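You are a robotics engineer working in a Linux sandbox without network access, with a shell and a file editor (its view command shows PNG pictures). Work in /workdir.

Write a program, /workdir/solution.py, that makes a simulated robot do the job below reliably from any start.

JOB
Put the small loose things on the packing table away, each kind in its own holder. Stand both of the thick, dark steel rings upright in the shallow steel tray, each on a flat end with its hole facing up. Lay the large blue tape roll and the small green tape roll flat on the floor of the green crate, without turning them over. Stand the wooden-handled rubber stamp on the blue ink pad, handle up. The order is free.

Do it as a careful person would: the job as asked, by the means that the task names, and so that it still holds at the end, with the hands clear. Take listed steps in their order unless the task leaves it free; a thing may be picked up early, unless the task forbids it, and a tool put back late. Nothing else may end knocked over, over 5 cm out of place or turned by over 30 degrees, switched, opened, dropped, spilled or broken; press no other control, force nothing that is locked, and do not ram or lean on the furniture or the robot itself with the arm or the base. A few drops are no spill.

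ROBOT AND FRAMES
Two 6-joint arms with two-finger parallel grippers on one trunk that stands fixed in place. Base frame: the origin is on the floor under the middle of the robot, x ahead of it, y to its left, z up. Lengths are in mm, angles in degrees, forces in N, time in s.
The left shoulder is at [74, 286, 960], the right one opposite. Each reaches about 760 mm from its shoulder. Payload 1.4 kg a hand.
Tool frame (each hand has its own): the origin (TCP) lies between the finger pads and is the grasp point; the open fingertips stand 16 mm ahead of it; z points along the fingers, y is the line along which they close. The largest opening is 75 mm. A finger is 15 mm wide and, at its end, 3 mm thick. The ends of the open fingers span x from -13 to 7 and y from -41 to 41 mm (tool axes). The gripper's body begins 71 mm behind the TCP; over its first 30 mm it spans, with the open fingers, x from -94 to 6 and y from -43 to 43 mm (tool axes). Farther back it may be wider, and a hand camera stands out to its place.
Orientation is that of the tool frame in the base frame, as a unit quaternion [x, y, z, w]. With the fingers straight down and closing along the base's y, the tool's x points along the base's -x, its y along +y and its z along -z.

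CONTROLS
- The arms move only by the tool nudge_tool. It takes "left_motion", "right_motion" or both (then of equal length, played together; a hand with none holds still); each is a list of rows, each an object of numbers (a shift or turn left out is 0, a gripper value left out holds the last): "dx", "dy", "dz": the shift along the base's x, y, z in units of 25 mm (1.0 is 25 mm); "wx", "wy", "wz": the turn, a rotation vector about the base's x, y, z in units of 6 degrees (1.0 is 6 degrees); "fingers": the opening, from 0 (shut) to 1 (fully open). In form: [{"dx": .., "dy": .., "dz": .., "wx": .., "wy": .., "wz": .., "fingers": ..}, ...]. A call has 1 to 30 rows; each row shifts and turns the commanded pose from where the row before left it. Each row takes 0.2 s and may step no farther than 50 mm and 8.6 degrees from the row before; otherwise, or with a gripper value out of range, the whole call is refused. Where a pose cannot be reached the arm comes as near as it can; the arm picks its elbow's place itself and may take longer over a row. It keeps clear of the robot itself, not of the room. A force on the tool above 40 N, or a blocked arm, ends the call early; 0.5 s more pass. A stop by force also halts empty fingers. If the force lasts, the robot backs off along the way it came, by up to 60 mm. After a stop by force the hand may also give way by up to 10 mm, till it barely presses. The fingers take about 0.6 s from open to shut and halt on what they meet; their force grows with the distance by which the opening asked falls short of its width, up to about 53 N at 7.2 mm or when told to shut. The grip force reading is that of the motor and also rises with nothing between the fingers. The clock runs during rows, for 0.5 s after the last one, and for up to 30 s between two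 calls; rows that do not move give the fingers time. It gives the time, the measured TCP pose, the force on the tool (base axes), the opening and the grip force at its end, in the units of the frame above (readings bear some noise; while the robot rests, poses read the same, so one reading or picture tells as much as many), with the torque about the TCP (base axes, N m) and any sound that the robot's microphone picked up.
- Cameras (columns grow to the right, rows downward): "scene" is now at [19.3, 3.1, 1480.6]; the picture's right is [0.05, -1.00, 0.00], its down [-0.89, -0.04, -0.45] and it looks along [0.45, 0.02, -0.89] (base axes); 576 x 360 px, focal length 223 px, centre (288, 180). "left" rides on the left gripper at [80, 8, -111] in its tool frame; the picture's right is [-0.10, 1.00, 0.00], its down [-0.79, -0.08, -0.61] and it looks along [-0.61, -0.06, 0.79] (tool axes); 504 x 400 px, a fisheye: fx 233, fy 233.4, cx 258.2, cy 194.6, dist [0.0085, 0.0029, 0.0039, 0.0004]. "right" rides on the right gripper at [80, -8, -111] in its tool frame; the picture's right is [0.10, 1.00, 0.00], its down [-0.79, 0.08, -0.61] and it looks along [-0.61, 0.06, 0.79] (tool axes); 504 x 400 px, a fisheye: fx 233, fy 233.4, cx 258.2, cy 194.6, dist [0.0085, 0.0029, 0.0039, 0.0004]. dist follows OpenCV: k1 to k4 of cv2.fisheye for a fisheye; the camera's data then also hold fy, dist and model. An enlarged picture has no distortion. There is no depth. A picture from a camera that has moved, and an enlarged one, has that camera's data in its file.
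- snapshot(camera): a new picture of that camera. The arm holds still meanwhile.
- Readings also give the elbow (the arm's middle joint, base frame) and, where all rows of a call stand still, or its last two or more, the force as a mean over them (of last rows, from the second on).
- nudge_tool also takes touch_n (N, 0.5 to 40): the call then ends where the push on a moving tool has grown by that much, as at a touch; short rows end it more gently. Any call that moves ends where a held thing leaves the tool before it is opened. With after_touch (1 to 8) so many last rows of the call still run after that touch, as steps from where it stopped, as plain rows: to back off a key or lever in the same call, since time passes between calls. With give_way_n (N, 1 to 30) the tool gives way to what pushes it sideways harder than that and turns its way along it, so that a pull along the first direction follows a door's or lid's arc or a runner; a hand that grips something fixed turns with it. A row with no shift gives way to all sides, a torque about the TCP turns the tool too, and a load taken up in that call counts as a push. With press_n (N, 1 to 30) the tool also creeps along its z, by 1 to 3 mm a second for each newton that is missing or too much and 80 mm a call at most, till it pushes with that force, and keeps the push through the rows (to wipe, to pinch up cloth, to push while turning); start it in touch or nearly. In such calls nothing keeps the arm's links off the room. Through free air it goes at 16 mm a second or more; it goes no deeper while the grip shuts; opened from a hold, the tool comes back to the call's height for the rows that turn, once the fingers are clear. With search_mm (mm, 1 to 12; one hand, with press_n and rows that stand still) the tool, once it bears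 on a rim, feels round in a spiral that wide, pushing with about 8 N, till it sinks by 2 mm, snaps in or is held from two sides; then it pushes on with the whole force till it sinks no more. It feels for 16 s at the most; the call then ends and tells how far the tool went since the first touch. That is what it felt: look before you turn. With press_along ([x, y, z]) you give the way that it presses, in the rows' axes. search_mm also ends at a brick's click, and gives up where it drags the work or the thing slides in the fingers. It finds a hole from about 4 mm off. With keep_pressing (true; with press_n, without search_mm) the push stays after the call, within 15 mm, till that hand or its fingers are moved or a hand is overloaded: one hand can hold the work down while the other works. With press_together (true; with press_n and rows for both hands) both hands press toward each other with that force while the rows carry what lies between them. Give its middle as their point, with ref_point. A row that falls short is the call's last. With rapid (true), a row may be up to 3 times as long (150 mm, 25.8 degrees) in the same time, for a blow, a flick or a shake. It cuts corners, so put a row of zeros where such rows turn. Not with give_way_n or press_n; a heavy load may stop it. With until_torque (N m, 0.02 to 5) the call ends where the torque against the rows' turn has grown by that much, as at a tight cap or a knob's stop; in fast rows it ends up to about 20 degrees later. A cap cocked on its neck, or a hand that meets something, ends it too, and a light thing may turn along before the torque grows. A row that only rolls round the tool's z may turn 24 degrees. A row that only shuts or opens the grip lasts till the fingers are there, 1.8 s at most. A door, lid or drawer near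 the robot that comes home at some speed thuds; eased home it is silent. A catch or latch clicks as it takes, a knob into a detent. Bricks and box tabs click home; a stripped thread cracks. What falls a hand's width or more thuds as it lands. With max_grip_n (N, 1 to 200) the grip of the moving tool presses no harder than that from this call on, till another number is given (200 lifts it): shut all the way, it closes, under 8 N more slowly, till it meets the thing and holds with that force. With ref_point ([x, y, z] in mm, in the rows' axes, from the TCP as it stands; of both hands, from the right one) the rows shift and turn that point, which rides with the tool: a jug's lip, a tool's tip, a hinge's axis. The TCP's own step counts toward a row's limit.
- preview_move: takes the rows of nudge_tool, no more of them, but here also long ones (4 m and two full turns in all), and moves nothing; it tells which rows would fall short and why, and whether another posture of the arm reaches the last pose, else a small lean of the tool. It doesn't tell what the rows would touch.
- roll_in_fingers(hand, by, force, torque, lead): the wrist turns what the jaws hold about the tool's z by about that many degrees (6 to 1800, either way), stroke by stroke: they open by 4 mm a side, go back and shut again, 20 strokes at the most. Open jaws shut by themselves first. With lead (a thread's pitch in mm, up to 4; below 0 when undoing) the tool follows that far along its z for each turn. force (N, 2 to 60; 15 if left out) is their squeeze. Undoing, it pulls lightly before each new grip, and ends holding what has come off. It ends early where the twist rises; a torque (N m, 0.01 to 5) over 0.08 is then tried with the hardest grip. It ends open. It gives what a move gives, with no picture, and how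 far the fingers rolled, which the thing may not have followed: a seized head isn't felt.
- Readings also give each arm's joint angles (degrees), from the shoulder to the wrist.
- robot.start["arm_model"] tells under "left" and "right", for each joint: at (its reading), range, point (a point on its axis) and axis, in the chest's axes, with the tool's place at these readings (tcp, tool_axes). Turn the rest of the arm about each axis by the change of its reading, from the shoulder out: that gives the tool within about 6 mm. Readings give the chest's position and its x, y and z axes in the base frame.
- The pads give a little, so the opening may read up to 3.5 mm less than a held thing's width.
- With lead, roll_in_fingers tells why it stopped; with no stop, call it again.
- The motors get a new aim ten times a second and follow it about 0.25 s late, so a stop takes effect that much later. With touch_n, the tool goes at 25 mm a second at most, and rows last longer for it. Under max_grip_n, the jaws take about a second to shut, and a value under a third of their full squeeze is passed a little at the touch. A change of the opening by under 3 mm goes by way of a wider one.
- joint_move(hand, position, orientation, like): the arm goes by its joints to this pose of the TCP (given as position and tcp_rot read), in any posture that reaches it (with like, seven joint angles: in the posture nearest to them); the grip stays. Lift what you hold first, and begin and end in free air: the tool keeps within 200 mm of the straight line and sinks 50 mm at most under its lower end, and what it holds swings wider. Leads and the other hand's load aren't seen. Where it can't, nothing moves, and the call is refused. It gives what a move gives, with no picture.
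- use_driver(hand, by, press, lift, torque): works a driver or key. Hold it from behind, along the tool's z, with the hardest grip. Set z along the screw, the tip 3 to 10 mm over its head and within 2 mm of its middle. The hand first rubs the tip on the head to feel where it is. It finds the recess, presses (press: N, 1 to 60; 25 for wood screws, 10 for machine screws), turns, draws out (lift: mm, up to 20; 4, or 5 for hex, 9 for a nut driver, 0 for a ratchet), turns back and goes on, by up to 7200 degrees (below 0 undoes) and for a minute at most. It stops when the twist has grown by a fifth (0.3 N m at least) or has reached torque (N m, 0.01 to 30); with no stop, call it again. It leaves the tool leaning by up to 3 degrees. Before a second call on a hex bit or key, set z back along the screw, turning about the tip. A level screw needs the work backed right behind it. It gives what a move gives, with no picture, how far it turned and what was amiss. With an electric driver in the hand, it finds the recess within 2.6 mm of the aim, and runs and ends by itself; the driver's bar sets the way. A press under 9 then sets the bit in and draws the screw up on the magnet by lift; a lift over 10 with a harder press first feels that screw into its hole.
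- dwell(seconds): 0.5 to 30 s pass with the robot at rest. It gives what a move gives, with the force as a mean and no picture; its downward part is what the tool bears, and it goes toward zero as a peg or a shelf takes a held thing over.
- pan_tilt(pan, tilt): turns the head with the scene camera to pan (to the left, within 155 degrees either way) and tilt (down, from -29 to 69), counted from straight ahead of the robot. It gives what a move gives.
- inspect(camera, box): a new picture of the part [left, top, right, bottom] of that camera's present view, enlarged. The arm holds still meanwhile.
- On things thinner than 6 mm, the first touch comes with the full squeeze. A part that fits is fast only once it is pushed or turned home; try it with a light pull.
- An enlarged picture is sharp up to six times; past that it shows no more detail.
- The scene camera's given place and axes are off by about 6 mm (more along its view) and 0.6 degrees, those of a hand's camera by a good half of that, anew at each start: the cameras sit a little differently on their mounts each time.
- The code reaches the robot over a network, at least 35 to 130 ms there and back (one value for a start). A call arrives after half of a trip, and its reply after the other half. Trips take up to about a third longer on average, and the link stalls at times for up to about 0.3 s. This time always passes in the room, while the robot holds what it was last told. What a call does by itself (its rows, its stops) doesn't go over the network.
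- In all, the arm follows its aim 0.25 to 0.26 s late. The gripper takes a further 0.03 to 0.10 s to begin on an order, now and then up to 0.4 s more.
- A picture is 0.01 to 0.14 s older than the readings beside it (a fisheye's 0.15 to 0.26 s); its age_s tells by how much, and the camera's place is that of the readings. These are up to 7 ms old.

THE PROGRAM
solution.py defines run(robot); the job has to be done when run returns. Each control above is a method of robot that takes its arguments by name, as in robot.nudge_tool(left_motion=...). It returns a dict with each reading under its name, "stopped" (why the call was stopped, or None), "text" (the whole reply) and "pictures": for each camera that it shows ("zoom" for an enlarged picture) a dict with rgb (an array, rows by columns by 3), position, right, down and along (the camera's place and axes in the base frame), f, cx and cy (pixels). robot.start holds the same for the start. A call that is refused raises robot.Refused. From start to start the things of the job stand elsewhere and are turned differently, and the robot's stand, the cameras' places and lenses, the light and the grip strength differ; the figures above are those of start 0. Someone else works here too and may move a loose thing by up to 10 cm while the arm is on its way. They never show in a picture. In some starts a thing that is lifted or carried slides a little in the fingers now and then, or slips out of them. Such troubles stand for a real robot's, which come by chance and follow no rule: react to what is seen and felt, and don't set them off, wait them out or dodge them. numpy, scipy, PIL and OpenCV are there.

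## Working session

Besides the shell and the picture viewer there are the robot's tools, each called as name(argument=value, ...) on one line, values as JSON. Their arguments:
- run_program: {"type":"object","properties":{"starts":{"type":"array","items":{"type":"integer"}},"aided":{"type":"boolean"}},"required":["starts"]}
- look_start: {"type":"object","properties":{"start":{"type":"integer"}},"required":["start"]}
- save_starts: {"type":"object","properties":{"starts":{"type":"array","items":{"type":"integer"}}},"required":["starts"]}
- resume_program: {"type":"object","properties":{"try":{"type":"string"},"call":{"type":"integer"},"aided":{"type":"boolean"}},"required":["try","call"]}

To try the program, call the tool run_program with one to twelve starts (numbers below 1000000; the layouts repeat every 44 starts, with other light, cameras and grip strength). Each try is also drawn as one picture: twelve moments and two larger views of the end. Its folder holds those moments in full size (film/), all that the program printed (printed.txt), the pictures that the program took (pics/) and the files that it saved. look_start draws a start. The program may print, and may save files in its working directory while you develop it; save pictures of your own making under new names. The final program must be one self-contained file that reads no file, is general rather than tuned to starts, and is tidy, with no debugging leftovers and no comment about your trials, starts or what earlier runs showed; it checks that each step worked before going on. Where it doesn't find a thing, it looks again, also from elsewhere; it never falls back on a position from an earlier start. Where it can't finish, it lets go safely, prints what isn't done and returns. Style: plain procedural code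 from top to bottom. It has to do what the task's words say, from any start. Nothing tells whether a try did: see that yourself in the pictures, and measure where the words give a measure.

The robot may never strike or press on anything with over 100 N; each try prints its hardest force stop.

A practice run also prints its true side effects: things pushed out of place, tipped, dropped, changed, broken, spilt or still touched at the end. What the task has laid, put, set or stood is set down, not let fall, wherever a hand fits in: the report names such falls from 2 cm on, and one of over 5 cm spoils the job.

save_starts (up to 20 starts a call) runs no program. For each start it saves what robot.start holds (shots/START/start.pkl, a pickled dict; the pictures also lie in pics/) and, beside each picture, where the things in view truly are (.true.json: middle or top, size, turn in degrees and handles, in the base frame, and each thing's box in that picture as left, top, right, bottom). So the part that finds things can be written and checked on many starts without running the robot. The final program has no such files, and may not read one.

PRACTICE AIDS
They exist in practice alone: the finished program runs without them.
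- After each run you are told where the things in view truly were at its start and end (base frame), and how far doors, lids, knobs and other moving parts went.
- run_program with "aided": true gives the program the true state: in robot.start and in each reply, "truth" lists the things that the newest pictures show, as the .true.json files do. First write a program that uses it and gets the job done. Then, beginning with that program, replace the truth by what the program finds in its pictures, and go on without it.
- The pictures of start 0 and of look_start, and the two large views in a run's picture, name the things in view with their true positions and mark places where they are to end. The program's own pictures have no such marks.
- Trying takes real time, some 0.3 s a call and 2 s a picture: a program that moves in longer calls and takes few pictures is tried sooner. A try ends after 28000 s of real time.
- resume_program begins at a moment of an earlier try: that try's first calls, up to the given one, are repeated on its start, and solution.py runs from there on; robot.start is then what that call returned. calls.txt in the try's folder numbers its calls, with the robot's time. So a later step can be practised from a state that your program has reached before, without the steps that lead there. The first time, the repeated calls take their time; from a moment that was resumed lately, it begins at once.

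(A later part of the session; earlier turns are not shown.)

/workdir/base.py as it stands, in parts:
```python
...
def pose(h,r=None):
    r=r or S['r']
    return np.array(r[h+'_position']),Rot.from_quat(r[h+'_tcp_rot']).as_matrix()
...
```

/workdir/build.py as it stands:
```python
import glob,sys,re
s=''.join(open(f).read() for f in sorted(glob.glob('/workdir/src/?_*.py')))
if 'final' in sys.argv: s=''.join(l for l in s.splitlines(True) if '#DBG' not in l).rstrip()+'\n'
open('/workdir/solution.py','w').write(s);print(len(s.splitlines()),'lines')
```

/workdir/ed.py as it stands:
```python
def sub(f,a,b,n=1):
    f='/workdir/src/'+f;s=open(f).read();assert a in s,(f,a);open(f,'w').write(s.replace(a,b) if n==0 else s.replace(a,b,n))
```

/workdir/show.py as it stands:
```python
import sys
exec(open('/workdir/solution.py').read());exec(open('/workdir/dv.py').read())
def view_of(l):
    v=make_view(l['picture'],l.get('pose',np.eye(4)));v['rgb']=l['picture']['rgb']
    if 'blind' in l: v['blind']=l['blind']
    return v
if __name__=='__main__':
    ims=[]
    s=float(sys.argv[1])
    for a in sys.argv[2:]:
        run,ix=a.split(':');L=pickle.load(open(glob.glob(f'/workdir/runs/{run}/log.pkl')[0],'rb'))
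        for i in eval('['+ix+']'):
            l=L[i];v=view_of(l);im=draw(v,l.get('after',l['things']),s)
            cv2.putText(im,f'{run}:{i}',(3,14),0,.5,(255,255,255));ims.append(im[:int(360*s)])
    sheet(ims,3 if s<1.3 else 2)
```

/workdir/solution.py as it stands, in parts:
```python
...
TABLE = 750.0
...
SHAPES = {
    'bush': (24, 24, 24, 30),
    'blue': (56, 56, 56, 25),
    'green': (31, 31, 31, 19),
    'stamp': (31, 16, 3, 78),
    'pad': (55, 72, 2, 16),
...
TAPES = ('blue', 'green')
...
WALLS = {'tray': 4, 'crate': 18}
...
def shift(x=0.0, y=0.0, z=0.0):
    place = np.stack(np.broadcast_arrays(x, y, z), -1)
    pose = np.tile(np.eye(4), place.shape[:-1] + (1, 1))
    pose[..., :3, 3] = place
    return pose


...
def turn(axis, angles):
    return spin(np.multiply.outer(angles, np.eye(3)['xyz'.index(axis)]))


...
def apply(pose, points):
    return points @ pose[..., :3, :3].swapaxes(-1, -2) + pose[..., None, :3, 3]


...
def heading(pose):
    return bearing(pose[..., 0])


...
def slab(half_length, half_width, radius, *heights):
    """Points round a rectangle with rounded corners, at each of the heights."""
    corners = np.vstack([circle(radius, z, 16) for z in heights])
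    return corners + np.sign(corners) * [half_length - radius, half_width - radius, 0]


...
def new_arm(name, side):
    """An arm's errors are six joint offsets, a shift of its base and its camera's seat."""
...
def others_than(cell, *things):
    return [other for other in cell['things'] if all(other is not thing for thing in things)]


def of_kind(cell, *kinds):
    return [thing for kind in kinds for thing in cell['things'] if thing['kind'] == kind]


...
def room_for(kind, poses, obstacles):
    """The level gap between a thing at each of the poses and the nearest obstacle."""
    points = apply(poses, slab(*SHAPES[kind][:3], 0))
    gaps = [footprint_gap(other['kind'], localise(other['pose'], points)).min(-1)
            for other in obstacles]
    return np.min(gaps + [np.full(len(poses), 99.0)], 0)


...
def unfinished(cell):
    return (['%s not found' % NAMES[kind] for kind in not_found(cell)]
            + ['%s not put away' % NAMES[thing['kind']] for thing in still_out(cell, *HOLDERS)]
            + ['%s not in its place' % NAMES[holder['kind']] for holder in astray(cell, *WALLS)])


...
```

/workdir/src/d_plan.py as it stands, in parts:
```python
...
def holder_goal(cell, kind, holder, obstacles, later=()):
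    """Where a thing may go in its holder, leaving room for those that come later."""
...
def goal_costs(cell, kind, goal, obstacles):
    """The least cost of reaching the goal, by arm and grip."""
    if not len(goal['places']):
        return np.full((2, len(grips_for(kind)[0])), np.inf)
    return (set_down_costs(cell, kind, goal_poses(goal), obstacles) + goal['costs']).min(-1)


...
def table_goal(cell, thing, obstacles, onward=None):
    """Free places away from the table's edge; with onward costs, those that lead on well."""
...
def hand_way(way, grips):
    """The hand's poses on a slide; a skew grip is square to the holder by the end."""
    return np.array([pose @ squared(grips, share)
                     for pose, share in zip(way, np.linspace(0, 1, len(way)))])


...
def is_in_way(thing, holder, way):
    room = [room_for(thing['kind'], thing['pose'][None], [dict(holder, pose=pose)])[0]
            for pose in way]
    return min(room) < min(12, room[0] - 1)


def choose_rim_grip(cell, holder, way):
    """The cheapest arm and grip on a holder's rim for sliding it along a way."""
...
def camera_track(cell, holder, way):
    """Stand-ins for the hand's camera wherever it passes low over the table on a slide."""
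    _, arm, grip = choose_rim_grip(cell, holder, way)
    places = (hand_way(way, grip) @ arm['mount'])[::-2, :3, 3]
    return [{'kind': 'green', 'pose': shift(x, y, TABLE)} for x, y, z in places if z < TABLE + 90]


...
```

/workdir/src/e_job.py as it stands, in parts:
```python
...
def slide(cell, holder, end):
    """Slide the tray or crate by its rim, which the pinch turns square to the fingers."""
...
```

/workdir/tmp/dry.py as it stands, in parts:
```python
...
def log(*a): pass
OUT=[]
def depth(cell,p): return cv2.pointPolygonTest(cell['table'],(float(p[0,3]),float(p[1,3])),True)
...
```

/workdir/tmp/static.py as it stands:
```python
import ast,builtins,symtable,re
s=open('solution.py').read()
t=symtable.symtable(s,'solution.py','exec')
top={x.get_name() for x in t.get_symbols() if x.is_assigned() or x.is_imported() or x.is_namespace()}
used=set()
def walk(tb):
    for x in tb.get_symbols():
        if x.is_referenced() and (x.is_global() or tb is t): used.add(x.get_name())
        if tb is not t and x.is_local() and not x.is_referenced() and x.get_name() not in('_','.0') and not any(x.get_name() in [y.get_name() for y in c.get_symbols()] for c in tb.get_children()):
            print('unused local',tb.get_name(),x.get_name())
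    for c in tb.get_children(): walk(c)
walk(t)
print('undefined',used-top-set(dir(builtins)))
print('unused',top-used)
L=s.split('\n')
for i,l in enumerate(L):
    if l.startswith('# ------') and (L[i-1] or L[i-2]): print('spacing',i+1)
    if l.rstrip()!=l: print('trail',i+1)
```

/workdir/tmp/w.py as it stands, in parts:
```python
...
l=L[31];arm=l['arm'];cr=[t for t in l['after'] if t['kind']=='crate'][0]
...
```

run_program(starts=[602622,408364,513914,328500,516752,322433,209884,465439,730662,763403,459701,386884], aided=false)

```text
start 602622: the program ran to its end; ended at 476 s after 225 calls; force stops 0; side effects: none; picture: runs/048_start602622/film.png
truly, at the start (base frame, mm): steel bush middle [364.0, -334.0, 765.0], turned 89.0 degrees; steel tray top [574.0, -400.0, 753.0], turned 4.0 degrees; steel bush middle [375.0, -262.0, 765.0], turned 80.0 degrees; masking tape middle [480.0, -166.0, 762.0], turned -97.0 degrees; insulating tape middle [406.0, -23.0, 759.0], turned -82.0 degrees; rubber stamp middle [404.0, 227.0, 789.0], turned -152.0 degrees; ink pad top [620.0, 191.0, 764.0], turned -60.0 degrees; steel tray middle [574.0, -400.0, 762.0], turned 4.0 degrees; bright green crate middle [701.0, -139.0, 815.0], turned -97.0 degrees
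truly, at the end (base frame, mm): steel bush middle [605.0, -399.0, 769.0], turned 116.0 degrees; steel tray top [574.0, -400.0, 753.0], turned 4.0 degrees; steel bush middle [528.0, -403.0, 769.0], turned 28.0 degrees; masking tape middle [676.0, -62.0, 771.0], turned -46.0 degrees; insulating tape middle [686.0, -196.0, 768.0], turned -6.0 degrees; rubber stamp middle [610.0, 195.0, 803.0], turned 120.0 degrees; ink pad top [620.0, 191.0, 764.0], turned -60.0 degrees
Setback: stopped in row 9 (right hand): the held thing left the tool; the commanded pose is now the measured one.
Everything is put away.

start 408364: the program ran to its end; ended at 443 s after 209 calls; force stops 0; side effects: none; picture: runs/048_start408364/film.png
truly, at the start (base frame, mm): steel bush middle [554.0, -372.0, 765.0], turned -2.0 degrees; steel tray top [669.0, -397.0, 753.0], turned 96.0 degrees; steel bush middle [424.0, -326.0, 765.0], turned 70.0 degrees; masking tape middle [428.0, -163.0, 762.0], turned -69.0 degrees; bright green crate top [686.0, -141.0, 759.0], turned 168.0 degrees; insulating tape middle [390.0, -43.0, 759.0], turned 171.0 degrees; rubber stamp middle [386.0, 107.0, 789.0], turned -153.0 degrees; ink pad top [686.0, 195.0, 764.0], turned 65.0 degrees
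truly, at the end (base frame, mm): steel bush middle [684.0, -428.0, 769.0], turned -19.0 degrees; steel tray top [669.0, -397.0, 753.0], turned 96.0 degrees; steel bush middle [649.0, -370.0, 769.0], turned 75.0 degrees; masking tape middle [720.0, -143.0, 771.0], turned 172.0 degrees; bright green crate top [683.0, -137.0, 759.0], turned 169.0 degrees; rubber stamp middle [686.0, 195.0, 803.0], turned -116.0 degrees; ink pad top [686.0, 195.0, 764.0], turned 65.0 degrees
Everything is put away.

start 513914: the program ran to its end; ended at 377 s after 140 calls; force stops 0; side effects: none; picture: runs/048_start513914/film.png
truly, at the start (base frame, mm): steel bush middle [334.0, -221.0, 765.0], turned -169.0 degrees; steel tray top [530.0, -251.0, 753.0], turned 180.0 degrees; steel bush middle [319.0, -109.0, 765.0], turned -132.0 degrees; masking tape middle [366.0, 7.0, 762.0], turned -75.0 degrees; bright green crate top [675.0, 5.0, 759.0], turned 24.0 degrees; insulating tape middle [358.0, 122.0, 759.0], turned -89.0 degrees; rubber stamp middle [339.0, 222.0, 789.0], turned 105.0 degrees; ink pad top [479.0, 229.0, 764.0], turned -4.0 degrees; ink pad middle [482.0, 265.0, 758.0], turned -4.0 degrees; steel tray middle [530.0, -251.0, 762.0], turned 180.0 degrees; bright green crate middle [675.0, 5.0, 815.0], turned 24.0 degrees
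truly, at the end (base frame, mm): steel bush middle [580.0, -252.0, 769.0], turned 180.0 degrees; steel tray top [530.0, -251.0, 753.0], turned 180.0 degrees; steel bush middle [499.0, -251.0, 769.0], turned -172.0 degrees; masking tape middle [366.0, 7.0, 762.0], turned -75.0 degrees; bright green crate top [675.0, 5.0, 759.0], turned 24.0 degrees; insulating tape middle [358.0, 122.0, 759.0], turned -89.0 degrees; rubber stamp middle [481.0, 230.0, 803.0], turned 177.0 degrees; ink pad top [479.0, 229.0, 764.0], turned -4.0 degrees
Setback: no way to move the blue tape roll.
Setback: no way to move the blue tape roll.
Setback: no way to move the blue tape roll.
Setback: no way to move the blue tape roll.
Setback: no way to move the blue tape roll.
Setback: no way to move the blue tape roll.
Setback: no way to move the blue tape roll.
Setback: no way to move the blue tape roll.
Setback: no way to move the blue tape roll.
Setback: no way to move the blue tape roll.
Setback: no way to move the blue tape roll.
Setback: no way to move the blue tape roll.
Setback: no way to move the blue tape roll.
Setback: no way to move the blue tape roll.
Setback: no way to move the blue tape roll.
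Not done: green tape roll not put away, blue tape roll not put away.

start 328500: the program ran to its end; ended at 486 s after 224 calls; force stops 0; side effects: none; picture: runs/048_start328500/film.png
truly, at the start (base frame, mm): steel bush middle [397.0, -103.0, 765.0], turned 106.0 degrees; steel tray top [550.0, -210.0, 753.0], turned 0.0 degrees; steel bush middle [366.0, -18.0, 765.0], turned -176.0 degrees; masking tape middle [435.0, 89.0, 762.0], turned -167.0 degrees; bright green crate top [724.0, 85.0, 759.0], turned -174.0 degrees; insulating tape middle [415.0, 216.0, 759.0], turned 12.0 degrees; rubber stamp middle [416.0, 340.0, 789.0], turned -89.0 degrees; ink pad top [549.0, 417.0, 764.0], turned -152.0 degrees; steel tray middle [550.0, -210.0, 762.0], turned 0.0 degrees; ink pad middle [566.0, 385.0, 758.0], turned -152.0 degrees
truly, at the end (base frame, mm): steel bush middle [597.0, -211.0, 769.0], turned 67.0 degrees; steel tray top [550.0, -210.0, 753.0], turned 0.0 degrees; steel bush middle [527.0, -210.0, 769.0], turned 143.0 degrees; masking tape middle [670.0, 57.0, 771.0], turned -151.0 degrees; bright green crate top [714.0, 82.0, 759.0], turned -175.0 degrees; insulating tape middle [784.0, 86.0, 768.0], turned 97.0 degrees; rubber stamp middle [549.0, 415.0, 803.0], turned -152.0 degrees; ink pad top [549.0, 417.0, 764.0], turned -152.0 degrees
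Setback: the blue tape roll has been moved.
Setback: the blue tape roll has been moved.
Everything is put away.

start 516752: the program ran to its end; ended at 485 s after 227 calls; force stops 0; side effects: none; picture: runs/048_start516752/film.png
truly, at the start (base frame, mm): steel bush middle [477.0, -257.0, 765.0], turned 91.0 degrees; steel tray top [693.0, -338.0, 753.0], turned -111.0 degrees; steel bush middle [348.0, -159.0, 765.0], turned -46.0 degrees; masking tape middle [392.0, 46.0, 762.0], turned -31.0 degrees; bright green crate top [679.0, -41.0, 759.0], turned -180.0 degrees; insulating tape middle [538.0, 162.0, 759.0], turned -131.0 degrees; rubber stamp middle [468.0, 275.0, 789.0], turned -30.0 degrees; ink pad top [700.0, 297.0, 764.0], turned -162.0 degrees
truly, at the end (base frame, mm): steel bush middle [671.0, -364.0, 769.0], turned 57.0 degrees; steel tray top [693.0, -338.0, 753.0], turned -111.0 degrees; steel bush middle [692.0, -292.0, 769.0], turned -122.0 degrees; masking tape middle [748.0, -62.0, 771.0], turned -36.0 degrees; bright green crate top [680.0, -44.0, 759.0], turned -179.0 degrees; insulating tape middle [611.0, -43.0, 768.0], turned 30.0 degrees; rubber stamp middle [706.0, 296.0, 803.0], turned 18.0 degrees; ink pad top [700.0, 297.0, 764.0], turned -162.0 degrees
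Setback: the blue tape roll has been moved.
Everything is put away.

start 322433: the program ran to its end; ended at 450 s after 217 calls; force stops 0; side effects: none; picture: runs/048_start322433/film.png
truly, at the start (base frame, mm): steel bush middle [404.0, -412.0, 765.0], turned 154.0 degrees; steel tray top [608.0, -397.0, 753.0], turned 4.0 degrees; steel bush middle [382.0, -316.0, 765.0], turned 172.0 degrees; masking tape middle [393.0, -176.0, 762.0], turned 8.0 degrees; bright green crate top [670.0, -95.0, 759.0], turned 173.0 degrees; insulating tape middle [393.0, -28.0, 759.0], turned -6.0 degrees; rubber stamp middle [466.0, 45.0, 789.0], turned 72.0 degrees; ink pad top [675.0, 210.0, 764.0], turned 73.0 degrees; steel tray middle [608.0, -397.0, 762.0], turned 4.0 degrees; bright green crate middle [670.0, -95.0, 815.0], turned 173.0 degrees
truly, at the end (base frame, mm): steel bush middle [561.0, -399.0, 769.0], turned 177.0 degrees; steel tray top [608.0, -397.0, 753.0], turned 4.0 degrees; steel bush middle [638.0, -396.0, 769.0], turned 176.0 degrees; masking tape middle [702.0, -104.0, 771.0], turned 176.0 degrees; bright green crate top [666.0, -98.0, 759.0], turned 173.0 degrees; rubber stamp middle [673.0, 212.0, 803.0], turned 72.0 degrees; ink pad top [675.0, 210.0, 764.0], turned 73.0 degrees
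Setback: the blue tape roll has been moved.
Everything is put away.

start 209884: the program ran to its end; ended at 404 s after 196 calls; force stops 0; side effects: none; picture: runs/048_start209884/film.png
truly, at the start (base frame, mm): steel bush middle [508.0, -336.0, 765.0], turned 104.0 degrees; steel tray top [695.0, -373.0, 753.0], turned -102.0 degrees; steel bush middle [557.0, -178.0, 765.0], turned -170.0 degrees; masking tape middle [450.0, -18.0, 762.0], turned -71.0 degrees; bright green crate top [753.0, -117.0, 759.0], turned 2.0 degrees; insulating tape middle [423.0, 151.0, 759.0], turned -88.0 degrees; rubber stamp middle [566.0, 168.0, 789.0], turned 33.0 degrees; ink pad top [779.0, 187.0, 764.0], turned 34.0 degrees
truly, at the end (base frame, mm): steel bush middle [674.0, -418.0, 769.0], turned 92.0 degrees; steel tray top [695.0, -373.0, 753.0], turned -102.0 degrees; steel bush middle [713.0, -347.0, 769.0], turned -172.0 degrees; masking tape middle [685.0, -98.0, 771.0], turned -80.0 degrees; bright green crate top [750.0, -113.0, 759.0], turned 3.0 degrees; insulating tape middle [794.0, -111.0, 768.0], turned -135.0 degrees; rubber stamp middle [775.0, 187.0, 803.0], turned 42.0 degrees; ink pad top [779.0, 187.0, 764.0], turned 34.0 degrees
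Everything is put away.

start 465439: the program ran to its end; ended at 408 s after 201 calls; force stops 0; side effects: none; picture: runs/048_start465439/film.png
truly, at the start (base frame, mm): steel bush middle [357.0, -347.0, 765.0], turned -135.0 degrees; steel tray top [529.0, -362.0, 753.0], turned -96.0 degrees; steel bush middle [329.0, -210.0, 765.0], turned -163.0 degrees; masking tape middle [358.0, -82.0, 762.0], turned 33.0 degrees; insulating tape middle [405.0, 76.0, 759.0], turned -171.0 degrees; rubber stamp middle [356.0, 153.0, 789.0], turned 147.0 degrees; ink pad top [466.0, 264.0, 764.0], turned 3.0 degrees; steel tray middle [529.0, -362.0, 762.0], turned -96.0 degrees; ink pad middle [464.0, 300.0, 758.0], turned 3.0 degrees; bright green crate middle [592.0, -62.0, 815.0], turned 104.0 degrees
truly, at the end (base frame, mm): steel bush middle [547.0, -333.0, 769.0], turned -130.0 degrees; steel tray top [529.0, -362.0, 753.0], turned -96.0 degrees; steel bush middle [523.0, -407.0, 769.0], turned 81.0 degrees; masking tape middle [576.0, -17.0, 771.0], turned -36.0 degrees; bright green crate top [586.0, -66.0, 759.0], turned 103.0 degrees; insulating tape middle [602.0, -136.0, 768.0], turned -166.0 degrees; rubber stamp middle [471.0, 264.0, 803.0], turned -176.0 degrees; ink pad top [466.0, 264.0, 764.0], turned 3.0 degrees
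Everything is put away.

start 730662: the program ran to its end; ended at 429 s after 197 calls; force stops 0; side effects: none; picture: runs/048_start730662/film.png
truly, at the start (base frame, mm): steel bush middle [364.0, -334.0, 765.0], turned 89.0 degrees; steel tray top [574.0, -400.0, 753.0], turned 4.0 degrees; steel bush middle [375.0, -262.0, 765.0], turned 80.0 degrees; masking tape middle [480.0, -166.0, 762.0], turned -97.0 degrees; insulating tape middle [406.0, -23.0, 759.0], turned -82.0 degrees; rubber stamp middle [404.0, 227.0, 789.0], turned -152.0 degrees; ink pad top [620.0, 191.0, 764.0], turned -60.0 degrees; steel tray middle [574.0, -400.0, 762.0], turned 4.0 degrees; bright green crate middle [701.0, -139.0, 815.0], turned -97.0 degrees; ink pad middle [651.0, 209.0, 758.0], turned -60.0 degrees
truly, at the end (base frame, mm): steel bush middle [604.0, -399.0, 769.0], turned 103.0 degrees; steel tray top [574.0, -400.0, 753.0], turned 4.0 degrees; steel bush middle [526.0, -404.0, 769.0], turned 27.0 degrees; masking tape middle [698.0, -81.0, 771.0], turned -170.0 degrees; insulating tape middle [688.0, -175.0, 768.0], turned 162.0 degrees; rubber stamp middle [610.0, 195.0, 803.0], turned 121.0 degrees; ink pad top [620.0, 191.0, 764.0], turned -60.0 degrees
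Everything is put away.

start 763403: the program ran to its end; ended at 389 s after 181 calls; force stops 0; side effects: none; picture: runs/048_start763403/film.png
truly, at the start (base frame, mm): steel bush middle [392.0, -386.0, 765.0], turned -140.0 degrees; steel tray top [633.0, -416.0, 753.0], turned -164.0 degrees; steel bush middle [474.0, -391.0, 765.0], turned 105.0 degrees; masking tape middle [400.0, -181.0, 762.0], turned 81.0 degrees; insulating tape middle [427.0, 54.0, 759.0], turned -93.0 degrees; rubber stamp middle [394.0, 147.0, 789.0], turned 132.0 degrees; ink pad top [543.0, 163.0, 764.0], turned -132.0 degrees; ink pad middle [570.0, 139.0, 758.0], turned -132.0 degrees; bright green crate middle [615.0, -148.0, 815.0], turned -98.0 degrees
truly, at the end (base frame, mm): steel bush middle [588.0, -430.0, 769.0], turned -134.0 degrees; steel tray top [633.0, -416.0, 753.0], turned -164.0 degrees; steel bush middle [661.0, -409.0, 769.0], turned 129.0 degrees; masking tape middle [618.0, -97.0, 771.0], turned 17.0 degrees; insulating tape middle [604.0, -215.0, 768.0], turned -142.0 degrees; rubber stamp middle [545.0, 164.0, 803.0], turned -132.0 degrees; ink pad top [543.0, 163.0, 764.0], turned -132.0 degrees
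Everything is put away.

start 459701: the program ran to its end; ended at 467 s after 212 calls; force stops 0; side effects: none; picture: runs/048_start459701/film.png
truly, at the start (base frame, mm): steel bush middle [534.0, -211.0, 765.0], turned -149.0 degrees; steel tray top [718.0, -292.0, 753.0], turned 105.0 degrees; steel bush middle [397.0, -174.0, 765.0], turned -145.0 degrees; masking tape middle [513.0, -21.0, 762.0], turned 6.0 degrees; bright green crate top [756.0, -36.0, 759.0], turned -173.0 degrees; insulating tape middle [527.0, 166.0, 759.0], turned 14.0 degrees; rubber stamp middle [456.0, 253.0, 789.0], turned 116.0 degrees; ink pad top [668.0, 240.0, 764.0], turned -77.0 degrees
truly, at the end (base frame, mm): steel bush middle [694.0, -268.0, 769.0], turned -142.0 degrees; steel tray top [718.0, -292.0, 753.0], turned 105.0 degrees; steel bush middle [714.0, -340.0, 769.0], turned -119.0 degrees; masking tape middle [688.0, -59.0, 771.0], turned 52.0 degrees; bright green crate top [749.0, -31.0, 759.0], turned -171.0 degrees; insulating tape middle [794.0, -24.0, 768.0], turned 22.0 degrees; rubber stamp middle [666.0, 238.0, 803.0], turned 102.0 degrees; ink pad top [668.0, 240.0, 764.0], turned -77.0 degrees
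Setback: the blue tape roll has been moved.
Everything is put away.

start 386884: the program ran to its end; ended at 383 s after 183 calls; force stops 0; side effects: none; picture: runs/048_start386884/film.png
truly, at the start (base frame, mm): steel bush middle [325.0, -150.0, 765.0], turned -87.0 degrees; steel tray top [566.0, -264.0, 753.0], turned 107.0 degrees; steel bush middle [413.0, -151.0, 765.0], turned 153.0 degrees; masking tape middle [391.0, 85.0, 762.0], turned 7.0 degrees; insulating tape middle [360.0, 208.0, 759.0], turned 168.0 degrees; rubber stamp middle [396.0, 319.0, 789.0], turned 35.0 degrees; ink pad top [496.0, 296.0, 764.0], turned -87.0 degrees; ink pad middle [532.0, 298.0, 758.0], turned -87.0 degrees; bright green crate middle [612.0, 67.0, 815.0], turned 84.0 degrees; steel tray middle [566.0, -264.0, 762.0], turned 107.0 degrees
truly, at the end (base frame, mm): steel bush middle [578.0, -294.0, 769.0], turned -155.0 degrees; steel tray top [566.0, -264.0, 753.0], turned 107.0 degrees; steel bush middle [544.0, -238.0, 769.0], turned 141.0 degrees; masking tape middle [635.0, 127.0, 771.0], turned 54.0 degrees; bright green crate top [605.0, 64.0, 759.0], turned 84.0 degrees; insulating tape middle [603.0, -4.0, 768.0], turned 94.0 degrees; rubber stamp middle [497.0, 298.0, 803.0], turned 93.0 degrees; ink pad top [496.0, 296.0, 764.0], turned -87.0 degrees
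Everything is put away.
```

```bash
cd /workdir && python3 build.py && cp solution.py tmp/dev_before_clearing.py && cat > tmp/mc.py <<'E'
import sys
src=open('tmp/dry.py').read().split("def work(f)")[0]
exec(src)
TRUTH={42:None}
def cell_of(k,seed):
    rng=np.random.default_rng(1000*k+seed)
    if k in F:
        L=pickle.load(open(F[k],'rb'));things=[l for l in L if l['arm'] is not None][0]['things']
    else:
        things=[{'kind':n,'pose':shift(x,y,TABLE)@turn('z',a)} for n,x,y,a in EXTRA[k]]
    for t in things:
        t['fallen']=False;t['pose']=shift(*t['pose'][:2,3],TABLE)@turn('z',heading(t['pose']))
    move=shift(*rng.normal(0,4,2))@turn('z',rng.normal(0,.4))
    for t in things: t['pose']=move@t['pose']@shift(*rng.normal(0,1.5,2))@turn('z',rng.normal(0,.7))
    cell={'arms':[new_arm('left',1),new_arm('right',-1)],'things':things,'homes':{},'stations':{}}
    for a in cell['arms']: a['errors'][:9]=rng.normal(0,[1.5]*6+[4,4,3])
    for h in of_kind(cell,*WALLS): cell['homes'][h['kind']]=h['pose']
    outlines=[apply(t['pose'],slab(*SHAPES[t['kind']][:3],0)) for t in things]
    cell['table']=cv2.convexHull(np.vstack(outlines)[:,:2].astype(np.float32))
    return cell,rng
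def work(job):
    k,seed=job;OUT.clear();cell,rng=cell_of(k,seed);t0=time.process_time()
    for h in('pad','tray','crate'):
        if h=='crate' and seed%2:
            t=of_kind(cell,*TAPES)[rng.integers(2)]
            for _ in range(50):
                a=rng.uniform(0,7);p=shift(*rng.uniform(40,100)*np.array([np.cos(a),np.sin(a)]))@t['pose']
                if room_for(t['kind'],p[None],others_than(cell,t))[0]>15 and depth(cell,p)>SHAPES[t['kind']][0]-10:
                    t['pose']=p;OUT.append('moved-'+t['kind']);break
        for step in (fill_holder,return_holder):
            bad=0
            for _ in range(12):
                try:
                    if not step(cell,h): break
                except Setback as e:
                    OUT.append('SETBACK '+str(e));bad+=1;cell['stations']={}
                    if bad==4: break
    return ' '.join(OUT)+' '+str(unfinished(cell) or '')+f' {time.process_time()-t0:.0f}s'
F={}
for f in sorted(glob.glob('runs/0[1234]*/log.pkl')): F[int(re.search(r'start(\d+)',f)[1])%44]=f
EXTRA={42:[('crate',701,-139,-97),('pad',651,209,-60),('tray',574,-400,4),('blue',480,-166,0),('green',406,-23,0),('stamp',404,227,-152),('bush',364,-334,0),('bush',375,-262,0)]}
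if __name__=='__main__':
    keys=eval(sys.argv[1]);seeds=eval(sys.argv[2])
    jobs=[(k,s) for k in keys for s in seeds if k in F or k in EXTRA]
    with Pool(2) as p:
        for j,r in zip(jobs,p.imap(work,jobs)): print(*j,r,flush=True)
E
time OMP_NUM_THREADS=1 python3 tmp/mc.py "[38]" "range(8)"; ls -d runs/*_start* | python3 -c "
import sys,re
print([l.strip() for l in sys.stdin if int(re.search(r'start(\d+)',l)[1])%44==43])"
```

```text
1798 lines
38 0 st1 bu0 bu0 stage-blue(27,in -19) crate210/2 bl9 gr7 crate210/2  19s
38 1 st1 bu0 bu0 moved-blue stage-blue(34,in -32) crate210/3 bl7 gr9 crate210/3  19s
38 2 st1 bu0 bu0 SETBACK no way SETBACK no way SETBACK no way SETBACK no way ['green tape roll not put away', 'blue tape roll not put away'] 53s
38 3 st1 bu0 bu0 moved-blue SETBACK no way SETBACK no way SETBACK no way stage-green(32,in 2) SETBACK no way ['green tape roll not put away', 'blue tape roll not put away'] 39s
38 4 st1 bu0 bu0 SETBACK no way SETBACK no way SETBACK no way SETBACK no way ['green tape roll not put away', 'blue tape roll not put away'] 50s
38 5 st1 bu0 bu0 moved-green SETBACK no way SETBACK no way SETBACK no way stage-green(65,in 11) SETBACK no way ['green tape roll not put away', 'blue tape roll not put away'] 37s
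38 6 st1 bu0 bu0 SETBACK no way SETBACK no way SETBACK no way SETBACK no way ['green tape roll not put away', 'blue tape roll not put away'] 53s
38 7 st1 bu1 bu0 moved-blue stage-blue(28,in -26) crate180/2 bl8 gr9 crate180/2  17s
['runs/031_start43', 'runs/045_start556951']
real	2m43.627s
user	4m43.631s
sys	0m4.506s
```

```bash
cd /workdir && sed -n '/^def camera_track/,/^def choose_return/p' src/d_plan.py; sed -n '/^def bring_near/,/^def fill_holder/p;/^def stage/,/^def slide/p' src/e_job.py; sed -n '/^def table_goal/,/^def choose_grip/p' src/d_plan.py
```

```text
def camera_track(cell, holder, way):
    """Stand-ins for the hand's camera wherever it passes low over the table on a slide."""
    _, arm, grip = choose_rim_grip(cell, holder, way)
    places = (hand_way(way, grip) @ arm['mount'])[::-2, :3, 3]
    return [{'kind': 'green', 'pose': shift(x, y, TABLE)} for x, y, z in places if z < TABLE + 90]


def packing_cost(cell, things, holder, pose, obstacles):
    """The cost of setting the things into a holder that stands at the pose."""
    slid = slid_to(cell, holder, pose)
    goal = holder_goal(cell, things[0]['kind'], slid[0], obstacles + slid, things[1:])
    cost = goal_costs(cell, things[0]['kind'], goal, obstacles + slid).min()
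    return PACKING_WEIGHT[holder['kind']] * cost / len(things)


def choose_station(cell, things, holder):
    """Where the tray or crate should stand, so that a hand can set the things on its floor."""
    obstacles = others_than(cell, holder, *things, *contents(cell, holder))
    best = holder['pose']
    best_cost = packing_cost(cell, things, holder, best, obstacles)
    log(cell, 'station in place', holder['kind'], best_cost)  #DBG
    if best_cost < EASY_TO_FILL[holder['kind']]:
        return best
    towards = [np.radians(bearing(arm['base'] - best[:3, 3])) for arm in cell['arms']]
    outline_points = slab(*SHAPES[holder['kind']][:3], 0)
    for length in range(30, 271, 30):
        slide_cost = 3 + length / 60
        if best_cost < max(slide_cost + 4, 9):
            break
        for angle in np.unique(np.round(np.add.outer(towards, (-0.45, 0, 0.45)) % (2 * np.pi), 2)):
            end = shift(length * np.cos(angle), length * np.sin(angle)) @ holder['pose']
            way = slide_way(holder['pose'], end)
            if (any(is_in_way(other, holder, way) for other in obstacles)
                    or table_gap(cell, apply(end, outline_points)).min() < -55):
                continue
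            cost = (slide_cost + packing_cost(cell, things, holder, end, obstacles)
                    + 1.5 * sum(is_in_way(thing, holder, way) for thing in things))
            if cost < best_cost:
                cost += max(0, choose_rim_grip(cell, holder, way)[0] - 6)
            if cost < best_cost:
                best, best_cost = end, cost
    log(cell, 'station', (best - holder['pose'])[:2, 3], best_cost)  #DBG
    return best


def choose_return(cell, holder):
def stage(cell, thing, onward, obstacles):
    """Move a thing to a place on the table from which it can go on to its holder."""
    thing['staged'] = thing.get('staged', 0) + 1
    goal = table_goal(cell, thing, obstacles, onward)
    carry(cell, thing, goal, goal_costs(cell, thing['kind'], goal, others_than(cell, thing)))


def put_away(cell, thing, holder, later):
    obstacles = others_than(cell, thing)
    goal = holder_goal(cell, thing['kind'], holder, obstacles, later)
    onward = goal_costs(cell, thing['kind'], goal, obstacles)
    if np.isinf(onward.min()):
        raise Setback('no place for the %s is in reach' % NAMES[thing['kind']])
    bearable = onward.min() + EASY + 10 * thing.get('staged', 0)
    if choose_grip(cell, thing, onward, obstacles)[0] > bearable:
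        stage(cell, thing, onward, obstacles)
    else:
        carry(cell, thing, goal, onward)


def slide(cell, holder, end):
def bring_near(cell, things, holder):
    """Clear a holder's way or slide it within reach; False when it stands well already."""
    if holder['kind'] not in cell['stations']:
        cell['stations'][holder['kind']] = choose_station(cell, things, holder)
    station = cell['stations'][holder['kind']]
    if distance(holder['pose'], station) < 15:
        return False
    way = slide_way(holder['pose'], station)
    passing = [dict(holder, pose=pose) for pose in way]
    for index, thing in enumerate(things):
        obstacles = others_than(cell, holder, thing) + passing[-1:]
        later = things[:index] + things[index + 1:]
        goal = holder_goal(cell, thing['kind'], passing[-1], obstacles, later)
        onward = goal_costs(cell, thing['kind'], goal, obstacles)
        awkward = choose_grip(cell, thing, onward, obstacles)[0] > onward.min() + EASY
        if is_in_way(thing, holder, way) or (awkward and 'staged' not in thing):
            stage(cell, thing, onward, obstacles + passing[:-1:3] + camera_track(cell, holder, way))
            return True
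    del cell['stations'][holder['kind']]
    slide(cell, holder, station)
    return True


def fill_holder(cell, kind):
def table_goal(cell, thing, obstacles, onward=None):
    """Free places away from the table's edge; with onward costs, those that lead on well."""
    kind = thing['kind']
    places = shift(*grid(np.arange(240, 700, 30), np.arange(-600, 601, 30)).T, TABLE)
    if kind == 'stamp':
        places = (places[::2, None] @ turn('z', (0, 60, 120))).reshape(-1, 4, 4)
    room, inside = room_for(kind, places, obstacles), table_gap(cell, places[:, :3, 3])
    costs = (np.maximum(0, 45 - room) / 8 + np.maximum(0, SHAPES[kind][0] + 20 - inside) ** 2 / 130
             + distance(places, thing['pose']) / 100)
    free = (room > 20) & (inside > min(SHAPES[kind][0], 35) - 12)
    places, costs = places[free], costs[free]
    if onward is not None and len(places):
        costs += (pick_up_costs(cell, kind, places, obstacles, np.isfinite(onward))
                  + onward[..., None]).min((0, 1))
    best = np.argsort(costs)[:min(40, np.isfinite(costs).sum())]
    return {'holder': None, 'places': places[best], 'costs': costs[best]}


def choose_grip(cell, thing, onward, obstacles):
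```

```bash
cd /workdir && PYTHONPATH=. python3 - <<'E'
from ed import sub
sub('d_plan.py','''def camera_track(cell, holder, way):
    """Stand-ins for the hand's camera wherever it passes low over the table on a slide."""
    _, arm, grip = choose_rim_grip(cell, holder, way)
    places = (hand_way(way, grip) @ arm['mount'])[::-2, :3, 3]
    return [{'kind': 'green', 'pose': shift(x, y, TABLE)} for x, y, z in places if z < TABLE + 90]
''','''def slide_track(cell, holder, way):
    """Stand-ins for a holder on its way, and for the hand's camera wherever it passes low."""
    _, arm, grip = choose_rim_grip(cell, holder, way)
    places = (hand_way(way, grip) @ arm['mount'])[::-2, :3, 3]
    return ([dict(holder, pose=pose) for pose in way[:-1:3]]
            + [{'kind': 'green', 'pose': shift(x, y, TABLE)}
               for x, y, z in places if z < TABLE + 90])


def after_slide(cell, thing, things, holder, pose):
    """The obstacles and the costs of putting a thing away once its holder stands at the pose."""
    slid, later = dict(holder, pose=pose), [other for other in things if other is not thing]
    obstacles = others_than(cell, holder, thing) + [slid]
    goal = holder_goal(cell, thing['kind'], slid, obstacles, later)
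    return obstacles, goal_costs(cell, thing['kind'], goal, obstacles)


def clearing_cost(cell, things, holder, way):
    """How awkward it is to set aside the things that lie in a holder's way."""
    cost, taken = 0, slide_track(cell, holder, way)
    for thing in things:
        if is_in_way(thing, holder, way):
            obstacles, onward = after_slide(cell, thing, things, holder, way[-1])
            goal = table_goal(cell, thing, obstacles + taken, onward)
            if not len(goal['places']):
                return np.inf
            cost += max(0, goal['costs'][0] - onward.min() - 8) / 3
            taken.append(dict(thing, pose=goal['places'][0]))
    return cost
''')
sub('d_plan.py','''            if cost < best_cost:
                best, best_cost = end, cost
    log(cell, 'station',''','''            if cost < best_cost:
                cost += clearing_cost(cell, things, holder, way)
            if cost < best_cost:
                best, best_cost = end, cost
    log(cell, 'station',''')
sub('e_job.py','''    passing = [dict(holder, pose=pose) for pose in way]
    for index, thing in enumerate(things):
        obstacles = others_than(cell, holder, thing) + passing[-1:]
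        later = things[:index] + things[index + 1:]
        goal = holder_goal(cell, thing['kind'], passing[-1], obstacles, later)
        onward = goal_costs(cell, thing['kind'], goal, obstacles)
''','''    for thing in things:
        obstacles, onward = after_slide(cell, thing, things, holder, station)
''')
sub('e_job.py','''obstacles + passing[:-1:3] + camera_track(cell, holder, way))''','''obstacles + slide_track(cell, holder, way))''')
E
python3 build.py; time OMP_NUM_THREADS=1 python3 tmp/mc.py "[38]" "range(8)"
```

```text
1820 lines
38 0 st1 bu0 bu0 stage-blue(15,in 14) crate120/2 bl13 stage-green(11,in 39) gr8 crate120/2  30s
38 1 st1 bu0 bu0 moved-blue stage-blue(20,in 6) crate120/3 bl14 gr7 crate120/3  27s
38 2 st1 bu0 bu0 stage-blue(19,in 19) crate90/3 bl16 gr8 crate90/3  26s
38 3 st1 bu0 bu0 moved-blue stage-blue(15,in 11) crate120/2 bl13 stage-green(10,in 35) gr7 crate120/2  21s
38 4 st1 bu0 bu0 stage-blue(20,in 116) crate120/3 bl14 gr7 crate120/3  28s
38 5 st1 bu0 bu0 moved-green stage-blue(24,in -1) crate120/3 bl17 gr6 crate120/3  15s
38 6 st1 bu0 bu0 stage-blue(15,in 20) crate120/2 bl13 stage-green(11,in 14) gr8 crate120/2  28s
38 7 st1 bu1 bu0 moved-blue stage-blue(14,in 19) crate120/2 bl12 gr19 crate120/2  29s
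real	1m50.247s
user	3m20.961s
sys	0m4.025s
```

```bash
cd /workdir && python3 - <<'E'
s=open('tmp/mc.py').read()
s=s.replace("('bush',375,-262,0)]}","('bush',375,-262,0)],43:[('crate',570,-119,-90),('pad',665,166,152),('tray',500,-426,6),('blue',373,-147,0),('green',415,-4,0),('stamp',401,165,39),('bush',324,-428,0),('bush',356,-251,0)]}")
open('tmp/mc.py','w').write(s)
E
OMP_NUM_THREADS=1 python3 tmp/mc.py "range(44)" "range(4)" > tmp/mc1.txt 2>&1
```

```text
Still running in the background as job /tmp/bash_jobs.1000/f398e9cacb05 (pid 14311).
```

```bash
cd /workdir; wc -l tmp/mc1.txt; grep -c . tmp/mc1.txt; grep "SETBACK\|\[" tmp/mc1.txt | cut -c1-260; echo; python3 - <<'E'
import re
for l in open('/workdir/tmp/mc1.txt'):
    c=[int(x) for x in re.findall(r'(?:bl|gr|bu|st)(\d+)',l)]+[int(x) for x in re.findall(r'/(\d+)',l)]
    i=[int(x) for x in re.findall(r'in (-?\d+)',l)]
    if max(c)>21 or (i and min(i)<-5) or len(i)>2: print(l.strip()[:200])
E
```

```text
162 tmp/mc1.txt
162

11 3 st1 bu3 bu1 moved-blue bl22 gr12  9s
14 1 st6 bu11 bu16 moved-green stage-blue(23,in -15) stage-green(11,in 26) crate240/9 bl9 gr6 crate240/9  15s
14 3 st3 bu9 bu12 moved-green stage-blue(17,in 11) stage-green(19,in 31) crate210/10 bl14 stage-green(13,in 36) gr7 crate210/10  12s
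16 3 st2 bu5 bu9 moved-blue stage-blue(14,in -8) crate180/3 bl6 gr11 crate180/3  19s
17 2 st1 bu0 bu1 stage-blue(15,in -8) crate210/3 bl5 gr12 crate210/3  17s
```

```bash
cd /workdir; wc -l tmp/mc1.txt; grep "SETBACK\|\[" tmp/mc1.txt | cut -c1-260; tail -24 tmp/mc1.txt | cut -c1-200
```

```text
176 tmp/mc1.txt
38 0 st1 bu0 bu0 stage-blue(15,in 14) crate120/2 bl13 stage-green(11,in 39) gr8 crate120/2  28s
38 1 st1 bu0 bu0 moved-blue stage-blue(20,in 6) crate120/3 bl14 gr7 crate120/3  25s
38 2 st1 bu0 bu0 stage-blue(19,in 19) crate90/3 bl16 gr8 crate90/3  25s
38 3 st1 bu0 bu0 moved-blue stage-blue(15,in 11) crate120/2 bl13 stage-green(10,in 35) gr7 crate120/2  21s
39 0 st2 bu2 bu1 bl19 gr12  2s
39 1 st2 bu2 bu1 bl20 gr15  2s
39 2 st2 bu2 bu1 bl18 gr11  2s
39 3 st2 bu2 bu1 moved-green bl19 stage-green(14,in 24) gr12  3s
40 0 st1 bu1 bu0 stage-blue(13,in -2) crate240/5 bl5 gr4 crate240/5  24s
40 1 st1 bu1 bu0 moved-blue stage-blue(16,in 14) crate240/4 bl10 gr2 crate240/4  25s
40 2 st1 bu1 bu0 stage-blue(14,in -4) crate240/4 bl4 gr3 crate240/4  23s
40 3 st1 bu1 bu0 moved-blue stage-blue(16,in 12) crate240/5 bl10 gr3 crate240/5  25s
41 0 st1 tray120/17 bu9 bu2 tray109/5 crate120/6 bl7 gr3 crate120/6  15s
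41 1 st1 tray120/9 bu8 bu1 tray120/5 moved-green crate120/4 bl4 gr2 crate120/4  17s
41 2 st1 tray120/16 bu8 bu2 tray109/5 crate120/5 bl5 gr4 crate120/5  15s
41 3 st1 stage-bush(5,in 210) tray210/23 bu2 bu2 tray187/6 moved-blue crate120/5 bl5 gr3 crate120/5  19s
42 0 st2 bu2 bu1 stage-blue(14,in 35) stage-green(8,in 14) crate180/7 bl10 gr2 crate180/7  24s
42 1 st2 bu2 bu1 moved-green stage-blue(29,in 28) stage-green(8,in 12) crate210/7 bl9 gr3 crate210/7  25s
42 2 st2 bu2 bu1 stage-blue(14,in 20) stage-green(9,in 8) crate180/7 bl9 gr2 crate180/7  23s
42 3 st2 bu2 bu1 moved-green stage-blue(14,in 27) stage-green(8,in 8) crate180/7 bl9 gr2 crate180/7  22s
43 0 st3 bu1 bu1 bl12 gr6  3s
43 1 st3 bu1 bu1 moved-green bl12 gr6  3s
43 2 st3 bu1 bu1 bl12 gr7  2s
43 3 st3 bu1 bu1 moved-blue bl12 gr6  2s
```

```bash
cd /workdir && python3 build.py final && python3 tmp/static.py | grep -v "unused local"; awk 'length>100' solution.py; grep -n "log(\|pickle\|DBG" solution.py; cp solution.py tmp/final_candidate6.py; rm -rf src_v7; cp -r src src_v7; python3 - <<'E'
import glob,re,random
used={int(re.search(r'start(\d+)',f)[1]) for f in glob.glob('runs/*_start*')}
random.seed(78)
def pick(ls):
    out=[]
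    for lay in ls:
        s=random.randrange(1000,22000)*44+lay
        assert s not in used;out.append(s)
    return out
print(pick((38,38,14,42,41)))
print(pick((5,8,12,13,15,17,20,21,22,24,25,30)))
print([random.randrange(1000000) for _ in range(12)])
E
```

```text
1763 lines
undefined set()
unused {'run'}
[314594, 182462, 476842, 415050, 660349]
[93197, 256352, 621732, 316065, 723287, 590189, 831092, 57573, 383702, 295792, 544921, 655938]
[353878, 663012, 426396, 736720, 882206, 194799, 183197, 817419, 790653, 900737, 377927, 382813]
```

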